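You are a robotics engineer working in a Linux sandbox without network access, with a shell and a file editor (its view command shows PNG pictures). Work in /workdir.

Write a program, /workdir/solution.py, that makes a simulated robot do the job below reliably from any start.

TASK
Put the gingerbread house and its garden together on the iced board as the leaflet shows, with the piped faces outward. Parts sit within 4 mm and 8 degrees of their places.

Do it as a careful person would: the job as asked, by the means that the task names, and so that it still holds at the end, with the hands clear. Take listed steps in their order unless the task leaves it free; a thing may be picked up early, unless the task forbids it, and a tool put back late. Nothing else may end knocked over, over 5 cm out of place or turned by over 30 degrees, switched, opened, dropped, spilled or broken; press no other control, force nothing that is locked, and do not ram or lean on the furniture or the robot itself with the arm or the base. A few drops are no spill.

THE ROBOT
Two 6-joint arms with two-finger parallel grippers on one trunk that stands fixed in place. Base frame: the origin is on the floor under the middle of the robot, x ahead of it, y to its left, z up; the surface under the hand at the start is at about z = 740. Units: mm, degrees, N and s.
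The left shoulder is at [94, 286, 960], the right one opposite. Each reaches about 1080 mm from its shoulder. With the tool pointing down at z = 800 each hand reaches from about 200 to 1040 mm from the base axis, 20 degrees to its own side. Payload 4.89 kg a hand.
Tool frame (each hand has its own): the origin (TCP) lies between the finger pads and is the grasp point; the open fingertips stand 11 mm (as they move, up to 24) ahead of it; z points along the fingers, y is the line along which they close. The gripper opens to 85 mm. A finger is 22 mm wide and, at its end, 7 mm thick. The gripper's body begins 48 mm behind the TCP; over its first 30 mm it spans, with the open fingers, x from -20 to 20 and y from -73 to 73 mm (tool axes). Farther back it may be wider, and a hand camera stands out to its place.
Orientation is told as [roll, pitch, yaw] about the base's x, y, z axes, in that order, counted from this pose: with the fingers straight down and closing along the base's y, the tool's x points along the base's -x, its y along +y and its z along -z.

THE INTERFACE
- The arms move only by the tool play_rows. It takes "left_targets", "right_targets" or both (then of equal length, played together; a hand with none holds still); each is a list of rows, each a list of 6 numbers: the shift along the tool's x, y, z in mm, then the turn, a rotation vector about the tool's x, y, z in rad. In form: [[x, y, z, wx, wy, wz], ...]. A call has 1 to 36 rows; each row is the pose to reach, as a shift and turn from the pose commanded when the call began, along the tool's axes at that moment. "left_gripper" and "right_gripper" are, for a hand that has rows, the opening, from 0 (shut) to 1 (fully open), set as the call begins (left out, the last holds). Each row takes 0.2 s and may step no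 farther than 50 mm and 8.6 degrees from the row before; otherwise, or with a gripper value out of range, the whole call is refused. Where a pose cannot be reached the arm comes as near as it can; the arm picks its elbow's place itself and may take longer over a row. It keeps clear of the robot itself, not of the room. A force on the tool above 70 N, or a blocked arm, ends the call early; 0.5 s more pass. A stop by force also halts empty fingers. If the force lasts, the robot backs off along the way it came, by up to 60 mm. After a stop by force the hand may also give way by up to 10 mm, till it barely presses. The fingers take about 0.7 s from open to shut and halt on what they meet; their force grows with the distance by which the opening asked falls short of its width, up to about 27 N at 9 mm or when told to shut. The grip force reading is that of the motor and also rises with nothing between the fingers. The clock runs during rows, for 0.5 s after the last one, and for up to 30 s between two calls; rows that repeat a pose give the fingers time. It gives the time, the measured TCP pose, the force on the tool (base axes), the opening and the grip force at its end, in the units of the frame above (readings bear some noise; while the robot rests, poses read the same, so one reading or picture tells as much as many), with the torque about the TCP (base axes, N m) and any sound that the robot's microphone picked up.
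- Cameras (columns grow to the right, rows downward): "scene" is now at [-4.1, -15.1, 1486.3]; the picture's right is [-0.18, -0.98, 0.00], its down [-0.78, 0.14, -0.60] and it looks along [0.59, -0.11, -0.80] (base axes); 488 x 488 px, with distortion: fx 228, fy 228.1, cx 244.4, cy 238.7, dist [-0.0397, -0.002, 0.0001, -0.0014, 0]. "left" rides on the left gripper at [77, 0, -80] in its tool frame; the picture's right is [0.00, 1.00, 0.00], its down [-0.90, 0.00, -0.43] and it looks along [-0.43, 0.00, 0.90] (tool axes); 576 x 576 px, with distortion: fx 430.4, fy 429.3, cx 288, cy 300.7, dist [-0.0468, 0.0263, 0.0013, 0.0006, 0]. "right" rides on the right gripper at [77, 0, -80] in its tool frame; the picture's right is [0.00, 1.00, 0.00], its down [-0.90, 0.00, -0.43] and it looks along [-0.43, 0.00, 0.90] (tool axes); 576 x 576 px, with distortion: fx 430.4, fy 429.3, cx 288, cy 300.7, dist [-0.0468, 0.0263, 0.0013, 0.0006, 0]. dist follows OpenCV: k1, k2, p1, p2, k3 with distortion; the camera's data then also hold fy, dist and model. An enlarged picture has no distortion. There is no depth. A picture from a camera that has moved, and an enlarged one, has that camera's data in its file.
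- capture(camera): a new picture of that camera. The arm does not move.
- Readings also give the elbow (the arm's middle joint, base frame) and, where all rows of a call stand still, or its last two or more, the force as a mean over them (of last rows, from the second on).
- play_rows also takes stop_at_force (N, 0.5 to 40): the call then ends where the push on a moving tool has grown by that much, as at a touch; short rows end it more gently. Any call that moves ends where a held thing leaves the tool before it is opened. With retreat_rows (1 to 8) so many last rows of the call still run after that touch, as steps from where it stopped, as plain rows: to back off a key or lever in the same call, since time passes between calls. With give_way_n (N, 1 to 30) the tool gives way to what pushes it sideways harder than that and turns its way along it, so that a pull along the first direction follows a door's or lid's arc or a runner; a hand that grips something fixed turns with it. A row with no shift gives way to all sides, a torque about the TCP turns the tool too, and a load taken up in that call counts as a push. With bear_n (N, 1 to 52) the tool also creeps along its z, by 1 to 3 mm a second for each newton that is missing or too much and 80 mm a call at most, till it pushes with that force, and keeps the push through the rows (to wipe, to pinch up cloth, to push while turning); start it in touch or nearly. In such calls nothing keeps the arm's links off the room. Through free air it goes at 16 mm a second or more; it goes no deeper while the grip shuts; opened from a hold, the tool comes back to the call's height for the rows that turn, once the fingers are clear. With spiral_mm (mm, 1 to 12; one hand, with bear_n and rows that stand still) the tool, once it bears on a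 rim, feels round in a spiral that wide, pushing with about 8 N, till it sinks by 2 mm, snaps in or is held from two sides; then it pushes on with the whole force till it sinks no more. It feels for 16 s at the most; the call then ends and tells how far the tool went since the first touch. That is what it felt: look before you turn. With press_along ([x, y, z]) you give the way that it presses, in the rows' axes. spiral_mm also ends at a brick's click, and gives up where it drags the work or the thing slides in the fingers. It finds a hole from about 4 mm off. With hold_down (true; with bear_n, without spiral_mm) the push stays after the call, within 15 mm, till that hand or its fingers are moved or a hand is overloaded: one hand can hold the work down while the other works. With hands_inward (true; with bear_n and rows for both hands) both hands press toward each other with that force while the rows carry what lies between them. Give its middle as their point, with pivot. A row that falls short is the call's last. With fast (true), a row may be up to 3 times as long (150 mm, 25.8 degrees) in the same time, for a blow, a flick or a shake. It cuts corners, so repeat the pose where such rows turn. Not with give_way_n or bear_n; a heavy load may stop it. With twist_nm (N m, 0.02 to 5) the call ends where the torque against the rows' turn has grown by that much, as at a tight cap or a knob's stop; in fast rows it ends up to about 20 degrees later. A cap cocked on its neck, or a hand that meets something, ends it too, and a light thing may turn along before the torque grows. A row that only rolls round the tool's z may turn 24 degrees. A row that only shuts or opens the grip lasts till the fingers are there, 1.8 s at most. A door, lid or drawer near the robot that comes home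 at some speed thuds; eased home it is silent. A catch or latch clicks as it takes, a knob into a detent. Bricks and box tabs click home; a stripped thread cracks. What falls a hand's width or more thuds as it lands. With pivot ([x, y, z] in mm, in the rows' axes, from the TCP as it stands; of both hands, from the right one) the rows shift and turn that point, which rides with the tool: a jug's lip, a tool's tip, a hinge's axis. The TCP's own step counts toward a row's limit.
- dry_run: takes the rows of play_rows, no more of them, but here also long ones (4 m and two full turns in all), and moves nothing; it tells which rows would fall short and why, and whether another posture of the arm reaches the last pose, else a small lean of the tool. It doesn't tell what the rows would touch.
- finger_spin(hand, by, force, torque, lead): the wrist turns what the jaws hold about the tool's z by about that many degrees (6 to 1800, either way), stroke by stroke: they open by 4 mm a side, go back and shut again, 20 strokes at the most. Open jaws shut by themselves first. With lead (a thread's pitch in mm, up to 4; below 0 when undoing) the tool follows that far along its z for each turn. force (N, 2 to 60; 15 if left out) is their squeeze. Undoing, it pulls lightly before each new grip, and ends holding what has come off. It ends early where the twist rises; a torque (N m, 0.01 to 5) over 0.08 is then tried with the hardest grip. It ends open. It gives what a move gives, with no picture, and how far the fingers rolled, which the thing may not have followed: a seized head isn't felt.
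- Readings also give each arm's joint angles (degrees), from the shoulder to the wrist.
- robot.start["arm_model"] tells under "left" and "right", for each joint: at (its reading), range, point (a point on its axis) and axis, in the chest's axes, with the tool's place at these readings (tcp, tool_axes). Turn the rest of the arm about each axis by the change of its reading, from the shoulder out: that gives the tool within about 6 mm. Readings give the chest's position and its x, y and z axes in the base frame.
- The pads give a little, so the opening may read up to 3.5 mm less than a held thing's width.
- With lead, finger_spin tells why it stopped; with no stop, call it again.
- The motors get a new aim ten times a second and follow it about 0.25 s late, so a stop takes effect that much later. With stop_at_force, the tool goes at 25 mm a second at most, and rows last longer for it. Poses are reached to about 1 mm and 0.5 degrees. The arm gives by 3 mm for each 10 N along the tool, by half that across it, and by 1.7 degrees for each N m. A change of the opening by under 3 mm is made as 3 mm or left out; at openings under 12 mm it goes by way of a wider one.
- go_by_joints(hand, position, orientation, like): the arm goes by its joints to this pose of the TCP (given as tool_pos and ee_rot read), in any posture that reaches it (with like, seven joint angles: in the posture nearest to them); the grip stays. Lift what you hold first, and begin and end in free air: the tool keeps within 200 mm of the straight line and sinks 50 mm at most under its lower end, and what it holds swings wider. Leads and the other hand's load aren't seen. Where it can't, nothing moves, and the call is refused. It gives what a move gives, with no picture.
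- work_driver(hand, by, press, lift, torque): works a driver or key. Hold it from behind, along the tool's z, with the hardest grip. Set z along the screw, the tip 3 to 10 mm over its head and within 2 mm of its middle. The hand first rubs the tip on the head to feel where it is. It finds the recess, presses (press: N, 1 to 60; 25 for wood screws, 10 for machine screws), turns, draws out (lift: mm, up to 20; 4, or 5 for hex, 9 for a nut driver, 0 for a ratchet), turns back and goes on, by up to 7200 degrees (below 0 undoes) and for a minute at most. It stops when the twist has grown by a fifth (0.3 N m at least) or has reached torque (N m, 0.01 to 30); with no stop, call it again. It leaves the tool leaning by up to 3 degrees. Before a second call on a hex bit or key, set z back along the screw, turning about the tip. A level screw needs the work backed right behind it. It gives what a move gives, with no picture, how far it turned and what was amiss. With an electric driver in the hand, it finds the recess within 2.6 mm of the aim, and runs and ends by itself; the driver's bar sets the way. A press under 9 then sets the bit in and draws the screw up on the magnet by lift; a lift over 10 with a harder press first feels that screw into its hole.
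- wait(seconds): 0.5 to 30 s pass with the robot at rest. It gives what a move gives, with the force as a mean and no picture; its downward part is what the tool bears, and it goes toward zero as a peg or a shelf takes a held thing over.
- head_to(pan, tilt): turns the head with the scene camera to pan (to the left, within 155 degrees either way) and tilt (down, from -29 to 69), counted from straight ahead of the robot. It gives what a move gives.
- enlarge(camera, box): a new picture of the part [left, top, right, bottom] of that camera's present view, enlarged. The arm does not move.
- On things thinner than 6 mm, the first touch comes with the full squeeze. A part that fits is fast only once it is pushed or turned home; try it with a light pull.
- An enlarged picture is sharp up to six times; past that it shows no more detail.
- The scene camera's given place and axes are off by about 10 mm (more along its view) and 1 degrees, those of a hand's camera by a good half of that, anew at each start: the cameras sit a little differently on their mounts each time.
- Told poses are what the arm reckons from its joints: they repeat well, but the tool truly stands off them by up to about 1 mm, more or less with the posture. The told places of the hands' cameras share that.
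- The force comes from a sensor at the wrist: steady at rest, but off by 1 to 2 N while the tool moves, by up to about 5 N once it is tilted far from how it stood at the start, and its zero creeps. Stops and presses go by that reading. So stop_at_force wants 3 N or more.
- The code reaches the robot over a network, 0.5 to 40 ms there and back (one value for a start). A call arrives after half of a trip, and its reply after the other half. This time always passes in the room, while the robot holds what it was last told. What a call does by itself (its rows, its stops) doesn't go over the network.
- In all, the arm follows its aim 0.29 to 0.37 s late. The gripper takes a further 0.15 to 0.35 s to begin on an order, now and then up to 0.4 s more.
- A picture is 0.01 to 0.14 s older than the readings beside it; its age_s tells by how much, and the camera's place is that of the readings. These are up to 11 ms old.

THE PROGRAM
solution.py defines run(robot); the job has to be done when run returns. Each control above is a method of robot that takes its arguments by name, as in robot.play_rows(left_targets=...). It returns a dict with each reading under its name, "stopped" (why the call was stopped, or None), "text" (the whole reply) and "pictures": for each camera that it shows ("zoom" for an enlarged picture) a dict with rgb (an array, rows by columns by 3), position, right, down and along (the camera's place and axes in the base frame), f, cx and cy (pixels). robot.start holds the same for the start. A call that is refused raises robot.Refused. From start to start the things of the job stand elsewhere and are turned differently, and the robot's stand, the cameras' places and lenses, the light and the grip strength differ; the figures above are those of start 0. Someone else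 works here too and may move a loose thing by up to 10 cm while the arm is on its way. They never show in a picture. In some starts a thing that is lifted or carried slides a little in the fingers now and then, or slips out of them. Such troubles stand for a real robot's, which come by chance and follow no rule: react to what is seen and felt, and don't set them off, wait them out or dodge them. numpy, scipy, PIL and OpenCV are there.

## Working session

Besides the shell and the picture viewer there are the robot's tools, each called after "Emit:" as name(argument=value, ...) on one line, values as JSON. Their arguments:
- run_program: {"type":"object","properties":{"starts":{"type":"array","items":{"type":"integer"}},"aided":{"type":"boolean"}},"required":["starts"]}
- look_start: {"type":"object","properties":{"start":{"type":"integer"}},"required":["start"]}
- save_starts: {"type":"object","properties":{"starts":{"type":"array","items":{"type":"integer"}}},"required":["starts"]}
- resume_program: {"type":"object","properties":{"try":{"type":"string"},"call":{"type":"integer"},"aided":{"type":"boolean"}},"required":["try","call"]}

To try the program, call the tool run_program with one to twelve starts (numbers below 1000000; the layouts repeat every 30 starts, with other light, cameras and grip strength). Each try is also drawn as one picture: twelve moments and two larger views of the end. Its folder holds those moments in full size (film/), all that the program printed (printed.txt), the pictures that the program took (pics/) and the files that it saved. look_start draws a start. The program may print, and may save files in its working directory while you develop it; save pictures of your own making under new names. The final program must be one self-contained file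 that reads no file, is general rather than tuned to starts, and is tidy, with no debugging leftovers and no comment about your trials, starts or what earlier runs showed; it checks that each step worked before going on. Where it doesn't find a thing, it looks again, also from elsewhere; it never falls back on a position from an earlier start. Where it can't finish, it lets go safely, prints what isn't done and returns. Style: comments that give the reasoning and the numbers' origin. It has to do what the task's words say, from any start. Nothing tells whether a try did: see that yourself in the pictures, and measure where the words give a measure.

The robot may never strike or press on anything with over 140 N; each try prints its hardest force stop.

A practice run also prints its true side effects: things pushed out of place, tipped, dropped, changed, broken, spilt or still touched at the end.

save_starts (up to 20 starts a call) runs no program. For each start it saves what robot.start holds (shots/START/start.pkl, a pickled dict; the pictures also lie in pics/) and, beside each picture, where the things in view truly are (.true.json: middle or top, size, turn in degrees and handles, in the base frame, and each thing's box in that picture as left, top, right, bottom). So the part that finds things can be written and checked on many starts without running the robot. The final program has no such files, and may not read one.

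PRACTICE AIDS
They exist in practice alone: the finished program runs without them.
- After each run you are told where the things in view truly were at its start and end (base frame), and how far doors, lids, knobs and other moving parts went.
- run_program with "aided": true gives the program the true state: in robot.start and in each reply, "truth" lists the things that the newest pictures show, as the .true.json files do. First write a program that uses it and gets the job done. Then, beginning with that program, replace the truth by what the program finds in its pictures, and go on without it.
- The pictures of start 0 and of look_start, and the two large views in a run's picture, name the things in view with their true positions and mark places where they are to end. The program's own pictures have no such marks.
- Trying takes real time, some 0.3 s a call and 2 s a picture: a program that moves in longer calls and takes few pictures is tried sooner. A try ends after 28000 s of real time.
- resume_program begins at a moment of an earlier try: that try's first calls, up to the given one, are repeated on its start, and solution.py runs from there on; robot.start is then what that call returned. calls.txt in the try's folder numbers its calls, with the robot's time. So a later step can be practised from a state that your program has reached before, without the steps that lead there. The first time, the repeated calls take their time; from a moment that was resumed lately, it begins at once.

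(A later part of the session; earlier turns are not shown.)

```bash
cd /workdir && cat src/e_plan.py
```

```text
# ------------------------------------------------------------------ planning
# A part goes from rest to rest in one hand. Where no single grasp suits both its rest and its place, it is
# set down on a rack in between and taken anew. Costs are plain scores: 1 is a slight drawback.

BACK = 55.0   # the empty hand comes and goes this far along its fingers
REGRASP = 7.0

# The tool's pose in the part's frame, the part's width between the pads, and the jaws' opening to come and go.
Grasp = collections.namedtuple("Grasp", "tool width opening cost")
# A pose of the part at rest, and the shifts (base axes) by which it leaves that pose; the first just frees it.
Seat = collections.namedtuple("Seat", "pose way cost")
Move = collections.namedtuple("Move", "hand grasp take put last")


def grasps_at(tips, width, cost, play=9):
    """The two grasps, camera on either side, whose fingertips stand at a pose with z against the approach."""
    tool = tips @ frame(DOWN) @ shift(0, 0, -tip_reach(width))
    return [Grasp(tool @ turn(Z, angle), width, width + play, cost) for angle in (0, 180)]


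def rims(part, leans, step):
    """Poses on a biscuit's outline from which -z leads into it, side by side for each lean of that way."""
    for lean, aside in itertools.product(leans, range(-60, 61, step)):
        start = shift(part.middle) @ turn(Y, lean) @ shift(aside, 0, 200)
        entry = part.cast(start[:3, 3], -start[None, :3, 2])[0][0]
        if np.isfinite(entry):
            yield lean, aside, start @ shift(0, 0, -entry)


def contact(part, tips):
    """The points of a pad that touch a biscuit's face; each stands for 4 mm2."""
    pad = apply(tips, np.mgrid[-10:11:2, 0:1, 1:37:2].reshape(3, -1).T)
    return pad[part.distance(pad) < 0]


def biscuit_grasps(part):
    """Grasps of the two faces, all round the upper outline; large pad contact near the middle is best."""
    grasps = []
    fine = part.kind == "fence"  # it has the least room, so it gets the most choice and the narrowest jaws
    for lean, _, rim in rims(part, np.arange(-60, 61, 7.5 if fine else 15), 5 if fine else 10):
        for tips in (rim @ shift(0, 0, -depth) for depth in (11, 15, 20, 26, 32)):
            touching = contact(part, tips)
            if len(touching) >= 40 and touching[:, 2].min() > 16:
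                cost = (lean / 40) ** 2 + (touching[:, 0].mean() / 30) ** 2 + 150 / len(touching)
                grasps += grasps_at(tips, 7, cost, 6 if fine else 9)
    return grasps


def rim_grasps(part):
    """For a fallen biscuit: grasps of the faces from any side.

    The hand can't come in level under an overhang. It comes at a slant, and the biscuit tips up as the jaws close.
    """
    grasps = []
    for _, aside, rim in rims(part, range(0, 360, 15), 10):
        for depth, slant in ((13, 0), (22, 0), (11, 15), (11, -15), (11, 28), (11, -28)):
            area, skew = len(contact(part, rim @ shift(0, 0, -depth))), depth * np.tan(np.radians(slant))
            if area >= 40:
                grasps += grasps_at(rim @ turn(X, slant) @ shift(0, -skew / 2, -depth), 7,
                                    (aside / 25) ** 2 + 150 / area + abs(slant) / 5, round(7 + abs(skew) / 2))
    return grasps


def edge_grasps(part):
    """For a fallen biscuit: grasps of two opposite edges, from above a face."""
    grasps = []
    for face, across, aside in itertools.product((90, -90), (0, 90), range(-40, 41, 4)):
        start = shift(part.middle) @ turn(X, face) @ turn(Z, across) @ shift(aside, 0, 0)
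        points = apply(inv(start), skin(part))
        inner, outer = (points[np.abs(points[:, 0]) < half, 1] for half in (5, 12))
        # The widest place has to be in the middle of the pads, or they would squeeze the biscuit out.
        if len(inner) and 15 < np.ptp(outer) < min(np.ptp(inner) + 0.1, 76):
            for lean, depth in itertools.product((0, 15, -15, 30, -30), (1.8, 5, 10)):
                tips = start @ shift(0, (outer.min() + outer.max()) / 2, abs(lean) / 20 - depth) @ turn(Y, lean)
                grasps += grasps_at(tips @ shift(-8 * np.sign(lean), 0, 0), np.ptp(outer).round(1),
                                    2 + (aside / 12) ** 2 + abs(lean) / 10 + 4 / depth + 40 / np.ptp(outer))
    return grasps


def candy_grasps():
    """The pads' lowest corner reaches only a little past the middle, as the roofs' edges stand there."""
    grasps = []
    for x, lean, roll in itertools.product((0, -20, 20, -45, 45), range(-45, 46, 15), range(-30, 31, 15)):
        for depth, cost in ((4 + abs(lean) / 25, 0), (2.5, 4)):  # the shallow ones take it from the ground
            tips = turn(X, roll) @ shift(x, 0, -depth) @ turn(Y, lean) @ shift(-11 * np.sign(lean), 0, 0)
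            grasps += grasps_at(tips, 10, cost + (lean / 25) ** 2 + (roll / 20) ** 2 + (x / 40) ** 2)
    return grasps


def lollipop_grasps():
    """Grasps of the ball. To stand a lying lollipop up, the hand takes it at a slant, pointing along the stick."""
    grasps = []
    for lean in (0, 12, -12, 24, -24, 36, -36):
        grasps += grasps_at(turn(Y, lean) @ shift(0, 0, -14), 23, (lean / 25) ** 2)
    for swing, lean in itertools.product(range(0, 360, 15), (0, 12, 22, 30, 38, 46, 54)):
        if abs(np.sin(np.radians(swing))) < 0.9:  # else the stick would meet a pad
            # The pad's lower corner stays 2.3 mm above the ground. Shallow grasps, also with one finger
            # raised, are for a ball that lies against an edge.
            inset = (BALL - 2.3) / (np.cos(np.radians(lean)) + np.sin(np.radians(lean)))
            for roll, depth in ((0, inset), (0, 4.5), (16, 4), (-16, 4))[:4 if lean < 40 else 1]:
                tips = inv(LYING) @ turn(Z, swing) @ turn(Y, -lean) @ turn(X, roll)
                cost = 0.5 + (lean / 50) ** 2 + 4 * np.sin(np.radians(swing)) ** 2 + (3 if depth < 5 else 0)
                grasps += grasps_at(tips @ shift(11 - inset, 0, -depth), 23, cost)
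    # The nearer the stick comes to the line of sight, the more of it the ball hides from the hand's camera.
    angles = [np.degrees(np.arccos(unit(apply(grasp.tool, CAMERA[:3, 3]))[2])) for grasp in grasps]
    return [grasp._replace(cost=grasp.cost + max(55 - angle, 0) / 6) for grasp, angle in zip(grasps, angles)]


@functools.lru_cache(None)
def grasps_of(part, fallen=False):
    if part.biscuit:
        grasps = rim_grasps(part) + edge_grasps(part) if fallen else biscuit_grasps(part)
    else:
        grasps = candy_grasps() if part.kind == "candy" else lollipop_grasps()
    return [g for g in grasps if gripper(g.opening).distance(apply(inv(g.tool), skin(part))).min() > 0.5]


def straight_up(pose, height, cost=0.0):
    return Seat(pose, np.array([Z * height, Z * (height + 18)]), cost)


def lolls(part, pose):
    """Whether this is a lollipop that lies on its side."""
    return part.kind == "lollipop" and pose[2, 2] < 0.9


def seats_at(part, pose, height=17):
    """The seats that are one and the same rest, as the part's shape doesn't tell them apart."""
    pose = shift(0, 0, max(TABLE - apply(pose, part.corners)[:, 2].min(), 0)) @ pose  # if it was seen a little too low
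    if lolls(part, pose):
        side = unit(np.cross(pose[:3, 2], Z))
        pose = frame(np.c_[np.cross(side, pose[:3, 2]), side, pose[:3, 2]], pose[:3, 3])
    elif part.kind == "lollipop":
        return [straight_up(shift(pose[:3, 3]) @ turn(Z, angle), height) for angle in range(0, 360, 15)]
    if part.kind == "candy":
        side = unit(np.cross(Z, pose[:3, 0]))
        pose = frame(np.c_[pose[:3, 0], side, np.cross(pose[:3, 0], side)], pose[:3, 3])
        return [straight_up(pose @ turn(Z, end) @ turn(X, roll), height) for end in (0, 180) for roll in (0, -15, 15)]
    return [straight_up(same, height) for same in (pose, part.upended(pose))[:1 + (part.kind == "roof")]]


def final_seats(part, place):
    """How a part may be let go so that it ends at its place."""
    if part.kind == "gable":  # it comes down past the whole height of the walls
        return seats_at(part, place, 74)
    if part.kind == "candy":  # the fingers can't follow it all the way into the ridge
        return seats_at(part, shift(0, 0, 5) @ place)
    if part.kind == "roof":  # with its top raised, a finger under it clears the other roof
        return [straight_up(place @ turn(X, angle), 14, angle / 8) for angle in range(0, 25, 4)]
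    if part.kind == "fence":
        # It may come in level under the roofs' overhang, lean away from them, and drop the last few mm.
        front = -place[:3, 1] * 35
        ways = ([Z * 17, Z * 35], [Z * 17, front + Z * 17, front + Z * 50])
        return [Seat(shift(0, 0, short) @ place @ turn(X, lean), np.array(way) - Z * short,
                     (short + lean + len(way)) / 3) for short, lean, way in itertools.product((0, 4), (0, 4), ways)]
    return seats_at(part, place)


def spare_rests(part, racks, others, spots):
    """Free places where the part can wait for a new grasp: on the racks, or at bare `spots` of the table."""
    garden = racks[1].pose
    if part.kind == "lollipop":
        poses = [garden @ shift(x, -60, RACK_FLOOR + STICK) for x in (-40, 40)]
        poses += [shift(spot + Z * BALL) @ turn(Z, angle) @ LYING
                  for spot in (*apply(garden, [(0, -60, RACK_FLOOR)]), *spots) for angle in range(0, 360, 20)]
    elif part.kind == "candy":
        poses = [garden @ shift(x, y, 24) for x in (-40, 40) for y in (0, 60, 120)]
    else:
        slots = [rack.pose @ shift(x, y, RACK_FLOOR) for rack in racks for y in rack.slots
                 for x in ((0,) if part.half[0] > 30 else (-45, 0, 45))]
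        poses = [slot @ turn(Z, angle) for slot in slots for angle in (0, 180)]
    loose = [body for body in others if body not in racks]
    return [seats_at(part, pose) for pose in poses
            if clearance(apply(shift(0, 0, 9) @ pose, skin(part)), 0, loose, 8) >= 8
            and (pose[2, 2] > 0.9 or clearance(apply(shift(0, 0, 4) @ pose, skin(part)), 0, racks, 3) >= 3)]


def strain(hand, tools):
    """The cost of reaching tool poses: endless out of reach, and growing toward the joints' limits."""
    joints = joints_for(hand, tools)
    room = np.minimum(joints - JOINT_LOW, JOINT_HIGH - joints)
    return np.where(in_range(joints), np.sum((1 - room / (20, 20, 20, 20, 20, 4)).clip(0) ** 2, -1) * 2, np.inf)


def reach_costs(hand, tools, seat, shunned):
    """The costs of coming to a seat and leaving it, for tool poses in the part's frame.

    `shunned` lists the hands and tool poses at which something has gone wrong.
    """
    at = seat.pose @ tools
    costs = strain(hand, np.array([at, at @ shift(0, 0, -BACK), *(shift(v) @ at for v in seat.way)])).max(0) + seat.cost
    for tool in (tool for other, tool in shunned if other == hand):
        costs += 6 * (np.sum(((at - tool) / (0.4, 0.4, 0.4, 15)) ** 2, (1, 2)) < 1)
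    return costs


def crowding(hand, grasp, seat, others):
    """The cost of how near arm and hand come to other things at a seat, empty and loaded; endless if too near."""
    tool = seat.pose @ grasp.tool
    empty = [tool @ shift(0, 0, -back) for back in (0, 12, 30, BACK)]
    corners = np.r_[[np.zeros(3)], seat.way]
    loaded = [tool] + [shift(a + (b - a) * k) @ tool for a, b in zip(corners, corners[1:]) for k in (0.5, 1)]
    room = 8.0
    for poses, every in (([tool], 5), ([tool], 1), (empty[1:], 1), (loaded, 1)):
        points = skin(gripper(grasp.width if poses is loaded else grasp.opening))[::every]
        # The fingertips' places are known best; all behind them gets a margin.
        room = clearance(swept(points, poses), np.where(points[:, 2] > 16, 0, 1.0), others, room)
        if room < 0.5:
            return np.inf
        if every > 1:
            arm = arm_clearance(hand, joints_for(hand, np.array([tool, empty[-1], loaded[-1]])), others, 35)
            if arm < 4:
                return np.inf
    return 10 / (room + 0.5) - 10 / 8.5 + 100 / arm - 100 / 35


def plan_moves(part, goal, spares, others, shunned=(), at_first=None):
    """The cheapest moves that bring a part, from its rest or from a hand, to a seat of the goal, and their cost.

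    This is Dijkstra's search over rests and grasps. Crowding is slow to work out, so that is only done when a
    candidate comes to the front of the queue. With `at_first`, the first move is made among these bodies instead,
    and only to a spare rest.
    """
    holds = [part.hold(), part.grasp] if part.hand else []
    grasps = holds + grasps_of(part)
    tools = np.array([grasp.tool for grasp in grasps])
    rests = [[] if part.hand else seats_at(part, part.pose), goal, *spares]
    seats = [seat for rest in rests for seat in rest]
    rest_of = np.repeat(np.arange(len(rests)), [len(rest) for rest in rests])
    cost = np.zeros((2, len(grasps), len(seats)))
    for (h, hand), (s, seat) in itertools.product(enumerate(HANDS), enumerate(seats)):
        # With the fingers nearer to level than 25 degrees, the wrist would come too close to the table.
        cost[h, :, s] = np.where(tools[:, :, 2] @ seat.pose[2] < -0.42, reach_costs(hand, tools, seat, shunned), np.inf)
        if holds:  # a lollipop can be laid down as it was taken, however it has turned in the fingers since
            cost[h, 0 if lolls(part, seat.pose) else 1, s] = np.inf
    put_cost = np.where(rest_of == 0, np.inf, cost + np.where(rest_of == 1, 0, REGRASP))
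    ahead = put_cost.min(2)
    queue, order, done = [], itertools.count(), set()

    def push(total, guess, *entry):
        if np.isfinite(total + guess):
            heapq.heappush(queue, (total + guess, next(order), total, guess, *entry))

    def take_from(rest, total, path):
        for h, g, s in np.argwhere(np.isfinite(cost + ahead[..., None]) & (rest_of == rest)):
            if g >= len(holds):
                push(total + grasps[g].cost + cost[h, g, s], ahead[h, g], False, (*path, (h, g, s)))

    @functools.lru_cache(None)
    def crowded(h, g, s, early):
        return np.inf if early and rest_of[s] == 1 else crowding(HANDS[h], grasps[g], seats[s], early or others)

    for g in range(len(holds)):
        push(0.0, 0.0, True, ((HANDS.index(part.hand), g, 0),))
    take_from(0, 0.0, ())
    while queue:
        _, _, total, guess, checked, path = heapq.heappop(queue)
        h, g, s = path[-1]
        holding = len(path) % 2
        early = tuple(at_first) if at_first and len(path) <= 2 else None
        state = (h, g, bool(early)) if holding else rest_of[s]
        if state in done:
            continue
        if not checked:
            push(total + crowded(h, g, s, early), guess, True, path)
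            continue
        done.add(state)
        if holding:
            for s in np.flatnonzero(np.isfinite(put_cost[h, g])):
                push(total + put_cost[h, g, s], 0.0, False, (*path, (h, g, s)))
        elif state == 1:
            return total, [Move(HANDS[h], grasps[g], seats[s], seats[to], rest_of[to] == 1)
                           for (h, g, s), (_, _, to) in zip(path[::2], path[1::2])]
        else:
            take_from(state, total, path)
    return np.inf, []


def handovers(part, giver, held, others):
    """Tool poses at which a hand can offer a biscuit that it has in some grasp, each with a good grasp for the other."""
    taker, rng = OTHER[giver], np.random.default_rng(0)
    poses = np.tile(np.eye(4), (5000, 1, 1))  # of the part, with its middle over the kit and higher than the leaflet
    poses[:, :3, :3] = Rotation.random(len(poses), rng).as_matrix()
    poses[:, :3, 3] = rng.uniform((560, -120, 1020), (760, 120, 1160), (len(poses), 3)) - poses[:, :3, :3] @ part.middle

    def effort(hand, tools):
        cost = np.maximum(strain(hand, tools), strain(hand, tools @ shift(0, 0, -2 * BACK)))
        return np.where(tools[:, 2, 2] < 0.1, cost, np.inf)

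    # A biscuit that stands out level from the fingers may swing down.
    lever = poses[:, :2, :3] @ (part.middle - apply(held.tool, (0, 0, 15)))
    offers = effort(giver, poses @ held.tool) + np.linalg.norm(lever, axis=1) / 15
    poses, offers = poses[offers < 5], offers[offers < 5]
    ranked = []
    for grasp in sorted(grasps_of(part), key=lambda grasp: grasp.cost):
        tool, points = inv(held.tool) @ grasp.tool, skin(gripper(grasp.opening))
        room = gripper(held.opening).distance(apply(tool, points)).min()
        if room > 3.5:
            apart = [shift(0, 0, back) @ tool for back in (15, 40)] + [tool @ shift(0, 0, -back) for back in (15, 40)]
            room = min(room, gripper(held.opening).distance(swept(points, apart).reshape(-1, 3)).min())
        if room > 3.5:
            costs = offers + effort(taker, poses @ grasp.tool) + grasp.cost + 20 / room
            ranked += [(costs[i], poses[i], grasp) for i in np.argsort(costs)[:8] if np.isfinite(costs[i])]
        if len(ranked) > 200:
            break
    for _, pose, grasp in sorted(ranked, key=lambda entry: entry[0]):
        tools = {giver: pose @ held.tool, taker: pose @ grasp.tool}
        limbs = {hand: [arm_at(hand, tool), gripper(40).double(tool)] for hand, tool in tools.items()}
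        if all(arm_clearance(hand, joints_for(hand, np.array([tool, tool @ shift(0, 0, -2 * BACK)])),
                             others + limbs[OTHER[hand]], 25) >= 25 for hand, tool in tools.items()):
            yield tools[giver], grasp


def plan_rescue(part, others, shunned):
    """A move that lifts a biscuit by whatever grasp will do, and hands it over; in a list, which may be empty."""
    if not part.biscuit:
        return []
    if part.hand:
        return [Move(part.hand, part.grasp, None, None, False)]
    grasps, ranked = grasps_of(part, True), []
    tools, seats = np.array([grasp.tool for grasp in grasps]), seats_at(part, part.pose, 70)
    for hand in HANDS:
        costs = reach_costs(hand, tools, seats[0], shunned) + [grasp.cost for grasp in grasps]
        ranked += [(costs[g], hand, grasps[g]) for g in np.flatnonzero(np.isfinite(costs))]
    best, moves = np.inf, []
    for cost, hand, grasp in sorted(ranked, key=lambda entry: entry[0]):
        cost += crowding(hand, grasp, seats[0], others) if cost < best else 0
        for seat in seats if cost < best else ():
            held = grasp._replace(tool=inv(seat.pose) @ seats[0].pose @ grasp.tool)
            if any(handovers(part, hand, held, others)):
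                best, moves = cost, [Move(hand, held, seat, None, False)]
                break
    return moves


def open_spots(kit, count=5):
    """Places on the table amid the kit, well apart, with room for a lollipop and the fingers round it."""
    hull = ConvexHull(np.concatenate([apply(body.pose, body.corners)[:, :2] for body in kit])).equations
    grid = np.array([(x, y, TABLE) for x in range(300, 1000, 15) for y in range(-700, 700, 15)])
    grid = grid[(grid[:, :2] @ hull[:, :2].T + hull[:, 2]).max(1) < -30]
    room = np.min([body.distance(apply(inv(body.pose), grid + Z * 5)) - 25 * (body.name == "leaflet") for body in kit], 0)
    spots = []
    while len(spots) < count and room.max() > 32:
        spots.append(grid[room.argmax()])
        room[np.linalg.norm(grid - spots[-1], axis=1) < 110] = 0
    return spots


def raised(hand, joints, level):
    """The arm swung up about its shoulder, keeping the tool's attitude, until the TCP is at a level."""
    steps = joints - np.outer(np.arange(0, 60, 0.5), (0, 1, 0, 1, 0, 0))
    steps = steps[:max(1, np.argmin(np.r_[np.all((steps > JOINT_LOW - 1)[:, [1, 3]], 1), False]))]
    return steps[np.argmax(np.r_[skeleton(hand, steps[:-1])[0][:, 2, 3] >= level, True])]


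def between(hand, start, end):
    """Joint angles after one posture up to another, so close that the tool steps 35 mm or 7 degrees at most."""
    tools = skeleton(hand, np.linspace(start, end, 21))[0]
    most = max(max(distance / 35, angle / 7) for distance, angle in map(gap, tools, tools[1:]))
    return np.linspace(start, end, int(20 * most + 0.999) + 1)[1:]


def plan_route(hand, start, goal, points, bodies):
    """The tool poses of the lowest clear way up, across and down; None if there is none.

    `points` are those of the gripper and its load, in the tool frame.
    """
    def room(joints):
        finer = np.r_[joints, (joints[1:] + joints[:-1]) / 2]
        hand_room = min(clearance(apply(tool, points), 0, bodies, 30) for tool in skeleton(hand, finer)[0])
        return np.array([hand_room, arm_clearance(hand, finer, bodies, 30)])

    def climb(pose, level):
        """The way from a pose up to a level; it may be as tight as the pose itself is."""
        foot = joints_for(hand, pose)
        wanted = np.minimum(room(foot[None]) - 2, 6)
        for away in (0 * Z, 60 * Z, -60 * pose[:3, 2]):  # it swings at once, or first goes straight up, or backs off
            knee = joints_for(hand, shift(away) @ pose)
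            if np.isfinite(knee).all():
                leg = np.r_[[foot], between(hand, foot, knee), between(hand, knee, raised(hand, knee, level))]
                if np.all(room(leg) >= wanted):
                    return leg
        return None

    ends = joints_for(hand, np.array([start, goal]))
    if not np.isfinite(ends).all() or room(ends[1:]).min() < 0:
        return None
    for level in range(int(TABLE) + 200, int(TABLE) + 600, 40):
        up, down = climb(start, level), climb(goal, level)
        if up is not None and down is not None:
            across = np.r_[up[-1:], between(hand, up[-1], down[-1])]
            if np.all(room(across) >= 25):
                return skeleton(hand, np.r_[up[1:], across[1:-1], down[::-1]])[0]
    return None
```

```bash
cd /workdir && cat src/h_cell.py
```

```text
# ----------------------------------------------------------- moving and looking
# One hand works while the other waits high at its own side and lends its camera. That second view matters:
# a hand's own camera sees the biscuit that it holds edge-on.

SIDE = {"left": 1, "right": -1}
AMID = np.array([750, 0, TABLE])  # the middle of what the hands reach
AHEAD = 25.6  # a hand's camera looks this much farther ahead than its fingers point
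# Spreads for Sight.fit.
STANDING = (3, 3, 0.5, 0, 0, 1)         # a rack or the board, near where it was last seen
SLOTTED = (2.5, 1, 0.4, 3, 0.4, 1)      # a biscuit, in the play of its slot
RESTING = {"candy": (3, 2, 2, 0, 2, 2), "roof": (2, 1, 1, 2, 1, 1)}
FALLEN = (2,) * 6
ASKANCE = (0.7, 0.7, 0.7, 0.12, 0.12, 0.12)  # a far camera, whose arm's errors show at that distance


def camera_at(place, azimuth, tilt):
    """The tool pose that puts its camera at a place, looking some degrees off straight down toward an azimuth."""
    return shift(place) @ turn(Z, azimuth) @ turn(Y, AHEAD - tilt) @ frame(DOWN) @ shift(-CAMERA[:3, 3])


def share_in_view(eye, points, bodies):
    rays = unit(points - eye)
    hit = np.min([body.cast(apply(inv(body.pose), eye), rays @ body.pose[:3, :3])[0] for body in bodies], 0)
    return np.mean(hit > np.linalg.norm(points - eye, axis=1) - 1)


class Cell:
    """The robot and the kit as far as it is known, with the ways of moving among it and of seeing it."""

    def __init__(self, robot):
        self.arms = Arms(robot)
        self.board, self.racks = make_board(), [make_house_rack(), make_garden_rack()]
        self.kit = [self.board, *self.racks, make_leaflet()]
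        self.parts = make_parts(*self.racks)
        self.sight = Sight(self.kit + self.parts)
        self.homes = {}

    def obstacles(self, without=None):
        return [body for body in self.sight.bodies if body.pose is not None and not body.hand and body is not without]

    def load(self, hand):
        return next((part for part in self.parts if part.hand == hand), None)

    def whereabouts(self, part):
        return self.arms.tools[part.hand] @ part.pose if part.hand else part.pose

    def limbs(self, hand, tool):
        """A gripper and its arm at a pose, as obstacles."""
        return [gripper(round(self.arms.width(hand))).double(tool), arm_at(hand, tool)]

    def route(self, hand, goal):
        points = skin(gripper(round(self.arms.width(hand))))[::2]
        bodies = self.obstacles() + self.limbs(OTHER[hand], self.arms.tools[OTHER[hand]])
        for part in self.parts:
            if part.hand == hand:
                points = np.r_[points, apply(part.pose, skin(part))]
            elif part.hand:
                bodies.append(part.double(self.whereabouts(part)))
        return plan_route(hand, self.arms.tools[hand], goal, points, bodies)

    def reach(self, hand, goal):
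        """Take a hand, with what it holds, up, across and down to a pose; tells whether there was a clear way."""
        poses = self.route(hand, goal)
        if poses is not None:
            self.arms.must(self.arms.play(hand, poses))
        return poses is not None

    def travel(self, hand, goal):
        if not self.reach(hand, goal):
            raise Mishap(f"the {hand} hand has no clear way")

    def watch(self, hand, point):
        """Take a hand to its lookout, out of the other's way, with a point well within its picture."""
        place = np.array([450, 500 * SIDE[hand], 1330])
        ray = point - place
        now = self.arms.tools[hand] @ CAMERA
        if np.linalg.norm(now[:3, 3] - place) > 20 or unit(ray) @ now[:3, 2] < np.cos(np.radians(13)):
            tilt = np.degrees(np.arccos(-unit(ray)[2]))
            self.travel(hand, camera_at(place, np.clip(bearing(ray), -110, 110), min(tilt + 5, 60)))
        if self.arms.width(hand) < 80 and not self.load(hand):  # shut fingers would stand in the picture's middle
            self.arms.jaws(hand, 85)

    def close_up(self, camera, point, radius):
        """An enlarged picture of what lies within a radius of a point; six times is the most that is sharp."""
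        lens = self.arms.lenses[camera]
        told = self.arms.tools[camera] @ self.arms.cameras[camera] if camera in HANDS else lens.told
        seen = apply(inv(told @ self.sight.mounts[camera]), point)
        half = np.clip(radius * lens.f / seen[2], lens.size[0] / 12, lens.size[0] / 2 - 1)
        middle = lens.pixels(seen).clip(half, lens.size - half)
        return self.arms.shoot(camera, np.r_[middle - half, middle + half].round().tolist())

    def look(self, hand, point, radius=110):
        """Pictures of a place from the working hand, from the other hand and from the head."""
        return [self.arms.shoot(hand), self.close_up(OTHER[hand], point, radius), self.close_up("scene", point, radius)]

    def stand_under(self, pose):
        """The board or the rack that lies under a pose, if any."""
        return next((body for body in self.kit[:3]
                     if np.all(np.abs(apply(inv(body.pose), pose[:3, 3])[:2]) < body.half[:2])), None)

    def fit(self, shots, part, stands, spread, reaches=(16, 9, 4, 2)):
        """Fit a part and some stands, with what they carry; all but the first picture may be slightly askance.

        Returns the shares of the outlines that match.
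        """
        cameras = {shot.camera: ASKANCE for shot in shots[1:]}
        free = {**{stand: STANDING for stand in stands}, **cameras}
        bodies = [body for body in self.sight.bodies if body is not part and (body in free or body.carrier in free)]
        for stand in stands:  # the errors of single postures and of partial views mustn't add up
            stand.set(self.homes[stand])
        mounts = dict(self.sight.mounts)
        if part.kind == "lollipop":
            shares = self.sight.fit(shots, bodies, free, reaches)
            # A ball that stands free can only have its stick in the hole beneath it.
            shares[part] = fit_lollipop(self.sight, shots, part, cameras, 5 if part.hand or lolls(part, part.pose) else 30)
        else:
            shares = self.sight.fit(shots, [part, *bodies], {part: spread, **free}, reaches)
        self.sight.mounts = mounts
        for stand in stands:  # but it may have been nudged
            step = to_step(inv(self.homes[stand]) @ stand.pose) * (1, 1, 0, 0, 0, 1)
            self.homes[stand] = self.homes[stand] @ from_step(step * 0.2 * (shares[stand] > 0.65))
        return shares

    def tour(self, hand, poses, point, most=None):
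        """Pictures from those of some poses to which there is a way, while the other hand watches a point."""
        self.watch(OTHER[hand], point)
        return list(itertools.islice((self.arms.shoot(hand) for pose in poses if self.reach(hand, pose)), most))

    def overviews(self):
        """Batches of pictures of the table from high above; each batch is from other places than the last."""
        batches = [[(560, 90, 0, 22), (600, 330, 0, 32), (450, 500, -50, 42)],
                   [(520, 450, 40, 32), (600, 200, -35, 10), (450, 500, -75, 25)],
                   [(640, 0, 20, 25), (500, 300, 90, 15), (450, 500, -20, 30)]]
        for batch in batches:
            poses = {hand: [camera_at((x, y * SIDE[hand], 1340), azimuth * SIDE[hand], tilt)
                            for x, y, azimuth, tilt in batch] for hand in HANDS}
            yield [shot for hand in HANDS for shot in self.tour(hand, poses[hand], AMID)]

    def outlooks(self, hand, point, distance, bodies, room):
        """Poses with room round hand and arm, from which the hand's camera shows a point at a distance."""
        poses = [camera_at((0, 0, 0), azimuth, tilt)
                 for azimuth in range(-150, 151, 25) for tilt in (-10, 5, 20, 35, 50, 62)]
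        poses = np.array([shift(point - apply(pose @ CAMERA, (0, -0.1 * distance, distance))) @ pose for pose in poses])
        return [pose for pose in poses[strain(hand, poses) < 1]
                if clearance(apply(pose, skin(gripper(85))), 0, bodies, room) >= room
                and arm_clearance(hand, joints_for(hand, pose[None]), bodies, room) >= room]

    def views(self, hand, point, distance, count):
        """Some outlooks on a point, with the wrist turned as differently as can be."""
        poses, chosen = self.outlooks(hand, point, distance, self.obstacles(), 40), [frame(DOWN)]
        while poses and len(chosen) <= count:
            chosen.append(max(poses, key=lambda pose: min(gap(pose, other)[1] for other in chosen)))
        return sorted(chosen[1:], key=lambda pose: joints_for(hand, pose)[5])

    def free_hand(self, point):
        hands = [hand for hand in HANDS if not self.load(hand)]
        return min(hands, key=lambda hand: np.linalg.norm(point - shoulder_of(hand)))

    def circle(self, point, distance=280):
        """Pictures of a place from three sides."""
        hand = self.free_hand(point)
        return self.tour(hand, self.views(hand, point, distance, 3), point)

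    def face(self, part, pose):
        """A picture of either face of a biscuit at a pose, as whole and as square on as can be had."""
        points, middle = apply(pose, inner_points(part, 8)), apply(pose, part.middle)
        hand, bodies = self.free_hand(middle), self.obstacles()

        def worth(outlook):
            eye = apply(outlook, CAMERA[:3, 3])
            return share_in_view(eye, points, bodies) * (unit(eye - middle) @ pose[:3, 1]) ** 2

        return self.tour(hand, sorted(self.outlooks(hand, middle, 280, bodies, 40), key=worth, reverse=True), middle, 1)

    def peer(self, part, tool):
        """Bring the idle hand round from its lookout, if it can then see a part that is held at a pose much better."""
        idle, pose = OTHER[part.hand], tool @ part.pose
        bodies = self.obstacles() + self.limbs(part.hand, tool)
        points, middle = apply(pose, part.edges[::7, 0]), apply(pose, part.middle)
        own = unit(apply(tool, CAMERA[:3, 3]) - middle)

        def worth(outlook):
            """The share of the part in view, less where the view repeats the hand's own or takes a biscuit edge-on."""
            eye = apply(outlook, CAMERA[:3, 3])
            view = unit(eye - middle)
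            facing = 0.3 + abs(view @ pose[:3, 1]) if part.biscuit else 1
            return share_in_view(eye, points, bodies) * np.linalg.norm(cross(view, own)) * facing

        least = 2 * worth(self.arms.tools[idle])
        for outlook in sorted(self.outlooks(idle, middle, 400, bodies, 70), key=worth, reverse=True) if least < 0.8 else ():
            if worth(outlook) <= least or self.reach(idle, outlook):
                return

    def survey(self):
        """Find the kit, and measure the hand cameras' mounts on it."""
        for hand in HANDS:  # nothing is known yet, so the hands first rise clear of the table
            self.arms.must(self.arms.line(hand, shift(0, 0, max(1200 - self.arms.tools[hand][2, 3], 0))
                                          @ self.arms.tools[hand], 35))
        far = []
        for batch in self.overviews():
            far += batch
            if all([body.pose is not None or find_stand(self.sight, far, body) for body in self.kit]):
                break
        else:
            raise Mishap("the board, a rack or the leaflet is nowhere to be seen")
        near = []
        for hand in HANDS[::-1]:
            rack = min(self.racks, key=lambda body: np.linalg.norm(body.pose[:3, 3] - shoulder_of(hand)))
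            for body, count in ((rack, 3), (self.board, 2)):
                near += self.tour(hand, self.views(hand, body.pose[:3, 3] + Z * 30, 330, count), self.board.pose[:3, 3])
        free = {**{body: (5, 5, 0.3, 0, 0, 1) for body in self.kit}, **{hand: self.sight.doubts[hand] for hand in HANDS}}
        self.watch(HANDS[0], self.board.pose[:3, 3])
        self.sight.fit(far + near, self.obstacles(), free, (14, 8, 4, 2))
        for radius in (900, 400):  # the head's camera is first aimed roughly, on a wide picture
            head = [self.close_up("scene", self.board.pose[:3, 3], radius)]
            self.sight.fit(head, self.obstacles(), {"scene": self.sight.doubts["scene"]}, (14, 9, 6, 4, 2))
        self.sight.doubts = {}
        self.homes = {body: body.pose for body in self.kit}
        for part in self.parts:
            if part.pose is None and not self.find(part, far + near):
                self.search(part, self.board.pose[:3, 3])

    def search(self, part, point):
        """Look the table over again for stands that have been moved, and for a part that was lost near a point."""
        shots = []
        for i, batch in enumerate(self.overviews()):
            shots += batch
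            for body in self.kit:
                pose, seen = body.pose, [other for other in self.obstacles(part) if body in (other, other.carrier)]
                shares = self.sight.fit(shots, seen, {body: (3, 3, 0, 0, 0, 1)})
                if np.mean(list(shares.values())) < 0.55 and not find_stand(self.sight, shots, body):
                    body.set(pose)
                self.homes[body] = body.pose
            if part.hand or self.find(part, shots):
                return
            shots += self.circle(self.kit[i].pose[:3, 3] if i else np.r_[point[:2], TABLE + FLOOR])
            if self.find(part, shots):
                return
        raise Lost(f"the {part.name} is nowhere to be seen")

    def surroundings(self):
        """The cells of the plane within 200 mm of the board or a rack. What stands farther off is not the kit's."""
        points = PLANE.reshape(-1, 3) + Z * TABLE
        far = np.min([body.distance(apply(inv(body.pose), points)) for body in self.kit[:3]], 0)
        return far.reshape(PLANE.shape[:2]) < 200

    def find_lollipop(self, part, shots):
        for place in likely_balls(self.sight, shots, part.materials[0], self.surroundings()):
            part.set(shift(place))
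            if fit_lollipop(self.sight, shots, part, {}, 0) > 0.55:
                near = self.circle(part.pose[:3, 3])  # from afar, other round things look much the same
                if near and fit_lollipop(self.sight, near, part, {}, 0) > 0.6:
                    return True
        part.set(None)
        return False

    def find(self, part, shots):
        """Find a part anywhere among the kit, going nearer to where some shots show it; tells whether that worked."""
        def traces(pictures):
            return [Traces(self.sight, shot, part.materials[0]) for shot in pictures]

        if part.kind == "lollipop":
            return self.find_lollipop(part, shots)
        before = part.pose
        part.set(None)
        seen = traces(shots)
        point = likely_place(seen, part, self.surroundings())
        near = self.circle(point)
        seen += traces(near)
        pose = fallen_pose(self.sight, shots + near, seen, part, point)
        if pose is None:
            return False
        if part.biscuit:
            # The outline doesn't tell which way the piped face looks, unless the biscuit stands much as before.
            kept = [same for same in (pose, pose @ turn(Z, 180)) if before is not None and gap(same, before)[1] < 25]
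            pose = kept[0] if kept else pose @ turn(Z, 0 if piped_in_front(seen + traces(self.face(part, pose)), part, pose) else 180)
        part.set(pose, self.stand_under(pose))
        part.fallen = True
        return True
```

```bash
cd /workdir && cat src/i_job.py
```

```text
# --------------------------------------------------------------------- the job

TOUCH = 4.5  # N; above the force reading's error, and below what makes a biscuit slide in a light grip


class Job(Cell):
    """Takes the parts to their places, and mends what goes wrong on the way."""

    def __init__(self, robot):
        super().__init__(robot)
        self.shunned = []

    def measure(self, shots, part):
        """Refine the pose of a part at rest and of the stands near it; tells whether it was seen there."""
        stands = [body for body in self.kit[:3] if body.distance(apply(inv(body.pose), part.pose[None, :3, 3]))[0] < 90]
        return self.fit(shots, part, stands, FALLEN if part.fallen else RESTING.get(part.kind, SLOTTED))[part] > 0.5

    def feels(self, hand, grasp):
        """Empty jaws rest without force at the opening asked; jaws that have hardly closed hold something else."""
        return self.arms.squeeze(hand) > 0.35 and self.arms.width(hand) < grasp.opening - 4.5

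    def holds(self, part):
        """Whether a part is still in the hand. The light grip on a lollipop is lost in the noise, so that is looked at."""
        if part.kind == "lollipop":
            return fit_lollipop(self.sight, [self.arms.shoot(part.hand)], part, {}, 5) > 0.4
        self.arms.wait(1.5)  # till the jaws have closed on nothing, if the part is gone
        return self.feels(part.hand, part.grasp)

    def grip(self, part, hand, grasp):
        """Grip no harder than is needed, by asking only a little less than the part's width.

        The jaws may drive all the way to what is asked. A biscuit stands 2.5 mm of that, a lollipop less.
        """
        first, less, enough = (1.5, 0.85, 0.9) if part.kind == "lollipop" else (2.0, 1.6, 2.0)
        self.arms.jaws(hand, grasp.width - first)
        for _ in range(3):
            if self.arms.squeeze(hand) < enough:
                felt = self.arms.width(hand)
                self.arms.jaws(hand, grasp.width + 4)  # they can't make a change of under 3 mm
                self.arms.jaws(hand, max(felt - less, 7 - 2.5))
        return self.feels(hand, grasp)

    def withdraw(self, hand, grasp, distance=BACK):
        self.arms.jaws(hand, grasp.opening)
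        self.arms.must(self.arms.line(hand, self.arms.tools[hand] @ shift(0, 0, -distance), 6))

    def tip_up(self, part, hand):
        """Raise a biscuit's rim on the lower finger till it is in line with the pads, or they would lever it apart."""
        tool, pose = self.arms.tools[hand], part.pose
        corners, rim = apply(pose, part.corners), apply(tool, (0, 0, 12))
        foot = corners[np.argmax(corners @ tool[:3, 2])]
        swing = to_step(turn_between(pose[:3, 1] * np.sign(pose[:3, 1] @ tool[:3, 1]), tool[:3, 1]))
        arc = [shift(foot) @ from_step(swing * k / 6) @ shift(-foot) for k in range(1, 7)]
        if apply(arc[-1], rim)[2] > rim[2] + 3:
            self.arms.must(self.arms.play(hand, [shift(apply(step, rim) - rim) @ tool for step in arc]))
            part.set(arc[-1] @ pose)

    def seize(self, part, hand, grasp, tool):
        """Move in on a part along the fingers, and grip it with the tool at a pose."""
        arms, start = self.arms, self.arms.tools[hand]
        arms.must(arms.line(hand, tool @ shift(0, 0, -40)))
        if arms.line(hand, tool, 5, stop_at_force=TOUCH):
            if gap(arms.tools[hand], tool)[0] > 2.5:
                arms.line(hand, start, 6)
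                raise Lost(f"the fingers met something on their way to the {part.name}")
            tool = arms.tools[hand] @ shift(0, 0, -1.5)  # it was only the ground under the part
        arms.settle(hand, tool)
        if part.fallen and grasp.width == 7:
            self.tip_up(part, hand)
        if not self.grip(part, hand, grasp):
            self.withdraw(hand, grasp, gap(start, tool)[0])
            raise Lost(f"the fingers didn't get the {part.name}")
        held = inv(arms.tools[hand]) @ self.whereabouts(part)
        pivot = np.zeros(3) if part.kind == "lollipop" else apply(inv(held), (0, 0, 12)) * (1, 0, 1)
        if grasp.width == 7:  # the pads turn a biscuit's faces into line with them
            part.thin(arms.width(hand))
            held = held @ shift(pivot) @ turn_between(Y, held[1, :3] * np.sign(held[1, 1])) @ shift(-pivot)
        part.set(shift(0, -apply(held, pivot)[1], 0) @ held, hand=hand, pivot=pivot)  # and the jaws centre it
        part.grasp, part.fallen = grasp, False

    def take(self, part, move):
        """Go to a part, look at it once more, grip it and lift it free."""
        hand, grasp, arms = move.hand, move.grasp, self.arms
        part.set(move.take.pose, part.carrier, pivot=part.middle * part.fallen)
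        arms.jaws(hand, grasp.opening)
        self.travel(hand, part.pose @ grasp.tool @ shift(0, 0, -BACK))
        if not self.measure(self.look(hand, apply(part.pose, part.middle)), part):
            raise Lost(f"the {part.name} isn't where it was")
        if part.astray(part.pose, move.take.pose) > 2:
            raise Mishap(f"the {part.name} lies differently")
        # On a lollipop, only the ball's place matters to the fingers.
        pose = frame(move.take.pose[:3, :3], part.pose[:3, 3]) if part.kind == "lollipop" else part.pose
        self.seize(part, hand, grasp, pose @ grasp.tool)
        tool = arms.tools[hand]
        arms.must(arms.play(hand, polyline([tool, *(shift(v) @ tool for v in move.take.way)], 8)))
        if part.kind == "lollipop" and not lolls(part, move.put.pose):  # its stick is harder to see over the board
            self.sight_in(part, hand)

    def hand_over(self, part):
        """Pass a biscuit to the other hand, which takes it in a grasp that will serve to set it in."""
        giver, taker, held = part.hand, OTHER[part.hand], part.grasp
        self.watch(taker, self.whereabouts(part)[:3, 3])
        self.sight_in(part, giver)
        for offer, grasp in itertools.islice(handovers(part, giver, part.hold(), self.obstacles()), 12):
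            self.arms.jaws(taker, grasp.opening)
            if self.reach(giver, offer) and self.reach(taker, offer @ part.pose @ grasp.tool @ shift(0, 0, -2 * BACK)):
                break
        else:
            raise Mishap(f"the hands can't meet at the {part.name}")
        for back in (BACK, 0):  # it may have swung on the way; the nearer look is the surer one
            self.sight_in(part, taker)
            tool = self.whereabouts(part) @ grasp.tool
            if gripper(held.opening).distance(apply(inv(self.arms.tools[giver]) @ tool, skin(gripper(grasp.opening)))).min() < 1:
                raise Mishap(f"the {part.name} has slid in the fingers")
            if back:
                self.arms.must(self.arms.line(taker, tool @ shift(0, 0, -back)))
        self.seize(part, taker, grasp, tool)
        self.withdraw(giver, held, 2 * BACK)

    def sight_in(self, part, hand, stand=None, point=None):
        """Look at a held part, mainly from one hand, and at the stand that it is to go on; refine the poses of both."""
        if part.kind != "lollipop" and not self.feels(part.hand, part.grasp):
            raise Lost(f"the {part.name} has slipped out")
        shots = self.look(hand, point if stand else apply(self.whereabouts(part), part.middle), 60 + part.radius * 0.7)
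        start, stands = part.local, [stand] if stand else []
        across = np.abs(start[1, :3])  # between the pads it can only slide along them, and turn about this axis
        snug = (*2 - 1.3 * across, *0.6 + across)
        shares = self.fit(shots, part, stands, snug)
        if shares[part] < 0.9 and part.kind != "lollipop":  # perhaps it has slid a long way
            near, part.local = part.local, start
            self.sight.fit(shots, [part], {part: (*12 - 11.5 * across, *0.5 + 4 * across)}, (60, 40, 25, 16, 9))
            others = self.fit(shots, part, stands, snug)
            if others[part] > shares[part] + 0.08:
                shares = others
            else:
                part.local = near
        if shares.pop(part) < 0.35 or max(shares.values(), default=1) < 0.5:
            raise Lost(f"the {part.name} or its seat isn't where it should be")

    def lay(self, part, move, seat):
        """Lay a held lollipop on its side. It settles by itself, so only the fingers have to be in the right place."""
        tool = seat.pose @ part.grasp.tool
        self.travel(move.hand, shift(move.put.way[-1]) @ tool)
        self.arms.line(move.hand, tool, 2.5, stop_at_force=TOUCH)
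        part.set(seat.pose, seat.carrier)
        self.withdraw(move.hand, part.grasp)

    def put(self, part, move, seat):
        """Carry a held part to a seat, set it in by sight and touch, and let it go."""
        hand, arms, way = move.hand, self.arms, move.put.way
        stand, lollipop = seat.carrier, part.kind == "lollipop"
        short = Z * (9 if lollipop else 0)  # a stick is checked 5 mm into its hole, while most of it can be seen

        def tool(offset=np.zeros(3)):
            return shift(offset) @ seat.pose @ inv(part.pose)

        def look():
            self.sight_in(part, hand, stand, apply(seat.pose, part.middle) + way[0] / 2)

        def seated():
            foot = Z * part.corners[:, 2].min()
            off = apply(self.whereabouts(part), foot) - apply(seat.pose, foot) - short
            return off[2] < 2.5 and np.linalg.norm(off[:2]) < 5

        def mind_room():
            distance, angle = gap(part.hold().tool, move.grasp.tool)
            now = move.put._replace(pose=seat.pose)
            if (distance > 4 or angle > 5) and np.isinf(crowding(hand, part.hold(), now, self.obstacles())):
                raise Mishap(f"the {part.name} has slid in the fingers")

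        def approach(offsets):
            mind_room()
            if len(offsets) > 1:
                arms.must(arms.play(hand, polyline([arms.tools[hand], *map(tool, offsets)], 8)))
            arms.settle(hand, tool(offsets[-1]))

        def back_out(offsets):
            now = arms.tools[hand]
            ends = [shift(*v[:2], max(tool(v)[2, 3] - now[2, 3], 0)) @ now for v in offsets]
            arms.play(hand, polyline([now, *ends], 8))

        mind_room()
        self.travel(hand, tool(way[-1]))
        self.peer(part, tool(way[0]))
        look()
        try:
            approach(way[::-1])
            for attempt in range(5):
                # Feeling round would turn a lollipop in the fingers, so it is tried a little to each side instead.
                aside = heading(90 * attempt) * (1.4 if lollipop and attempt else 0)
                look()
                approach([way[0] + aside])
                if arms.line(hand, tool(short + aside), 2.5, stop_at_force=3 if lollipop else TOUCH):
                    if attempt and not lollipop and not seated():
                        arms.feel_in(hand)
                look()  # so lightly held, it may have given way unfelt
                if seated():
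                    break
                back_out(way[:1])
            else:
                raise Mishap(f"the {part.name} doesn't go into its seat")
        except Mishap:
            back_out(way)
            raise
        if lollipop:
            arms.line(hand, shift(0, 0, tool()[2, 3] - arms.tools[hand][2, 3]) @ arms.tools[hand], 2.5, stop_at_force=TOUCH)
        part.set(self.board.pose @ part.place if move.last else seat.pose, stand)  # once let go, it sinks home
        self.withdraw(hand, part.grasp)

    def astray(self, part):
        if part.hand or part.pose is None or self.board.pose is None:
            return np.inf
        place = self.board.pose @ part.place
        if part.kind == "lollipop":  # it leans in the play of its hole, and nowhere else could its ball stand so high
            return np.linalg.norm((part.pose - place)[:3, 3] / (8, 8, 3))
        return part.astray(part.pose, place)

    def check(self, part, shots, last=True):
        """Measure a part that has been let go, and from further sides if there is any doubt."""
        start = part.local
        if self.measure(shots, part) and (not last or self.astray(part) < 0.75):
            return
        part.local = start
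        if not self.measure(self.circle(apply(part.pose, part.middle)) + shots, part):
            raise Lost(f"the {part.name} isn't where it was let go")

    def plan(self, part, others, at_first=None):
        spares = spare_rests(part, self.racks, others + (at_first or []), open_spots(self.kit))
        return plan_moves(part, final_seats(part, self.board.pose @ part.place), spares, others, self.shunned, at_first)

    def make(self, part, move):
        """Make a move. After a mishap, find out how things stand, so that the next move can be planned from there."""
        hand, at, lost = move.hand, self.whereabouts(part) if part.hand else move.take.pose, False
        seat = part.double(None)
        if move.put:  # it follows its stand whenever that is measured anew
            seat.set(move.put.pose, self.stand_under(move.put.pose))
        try:
            if not part.hand:
                self.watch(OTHER[hand], at[:3, 3])
                self.take(part, move)
            if move.put:
                at = seat.pose
                self.watch(OTHER[hand], at[:3, 3])
                (self.lay if lolls(part, at) else self.put)(part, move, seat)
                self.check(part, self.look(hand, apply(part.pose, part.middle)), move.last)
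            else:
                self.hand_over(part)
        except Mishap as mishap:
            print(f"Trying again, as {mishap}.")
            self.shunned.append((hand, at @ move.grasp.tool))
            lost = isinstance(mishap, Lost)
        hand = part.hand or hand
        self.watch(OTHER[hand], at[:3, 3])
        if part.hand and not self.holds(part):
            part.set(self.whereabouts(part))
            self.withdraw(hand, part.grasp)
            lost = True
        if lost:
            self.search(part, self.arms.tools[hand][:3, 3])

    def clear_lollipops(self):
        """Move a lollipop to a spare rest beforehand, if the house will stand in the way of taking it."""
        for i, part in enumerate(self.parts):
            built = [other.double(self.board.pose @ other.place) for other in self.parts[:i]]
            built += self.kit + self.parts[i + 1:]
            for _ in range(4 if part.kind == "lollipop" else 0):
                late = np.inf if part.hand else self.plan(part, built)[0]
                early, moves = self.plan(part, built, self.obstacles(part)) if late > 25 else (np.inf, [])
                if early + 3 >= late:
                    break
                self.make(part, moves[0])
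            if part.hand:
                raise Mishap(f"there is no rest for the {part.name}")

    def bring(self, part):
        """Bring a part to its place, in as many moves as that takes."""
        allowed = 0.8  # a part that is only just within the limits is set in anew, but only once
        for _ in range(12):
            others = self.obstacles(part)
            moves = self.plan(part, others)[1] or plan_rescue(part, others, self.shunned)
            if not moves:
                break
            self.make(part, moves[0])
            if self.astray(part) < allowed:
                break
            allowed = 1 if self.astray(part) < 2 else allowed
        if self.astray(part) > 2:  # if it is only a little off, the next parts can still follow
            raise Mishap(f"the {part.name} can't be brought to its place")

    def inspect(self):
        """Look the finished work over, and set in anew what a later step has upset. The house itself is interlocked."""
        point = apply(self.board.pose, (0, -30, 60))
        shots = self.circle(point, 360)
        for part in self.parts[4:]:
            try:
                self.check(part, shots)
            except Lost:
                self.search(part, point)
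            if self.astray(part) >= 1 and part.kind != "roof":
                self.bring(part)

    def build(self):
        self.survey()
        self.clear_lollipops()
        for part in self.parts:
            self.bring(part)
        self.inspect()

    def leave(self, hand):
        """Set down what a hand still holds, on a bare spot if there is a way to one, and take it up and away."""
        part, axes = self.load(hand), self.arms.tools[hand][:3, :3]
        if part:
            any(self.reach(hand, frame(axes, spot + Z * 200)) for spot in open_spots(self.kit))
            self.arms.line(hand, frame(axes, (*self.arms.tools[hand][:2, 3], TABLE + 10)), 5, stop_at_force=TOUCH)
            part.set(self.whereabouts(part))
            self.withdraw(hand, part.grasp)
        self.watch(hand, AMID)


def run(robot):
    job = Job(robot)
    for step in (job.build, *(functools.partial(job.leave, hand) for hand in HANDS)):
        try:
            step()
        except (Mishap, robot.Refused) as trouble:
            print(f"Stopped, as {trouble}.")
    missing = [part.name for part in job.parts if job.astray(part) >= 1]
    print("Not in place: " + ", ".join(missing) + "." if missing else "The house and its garden are together.")
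```

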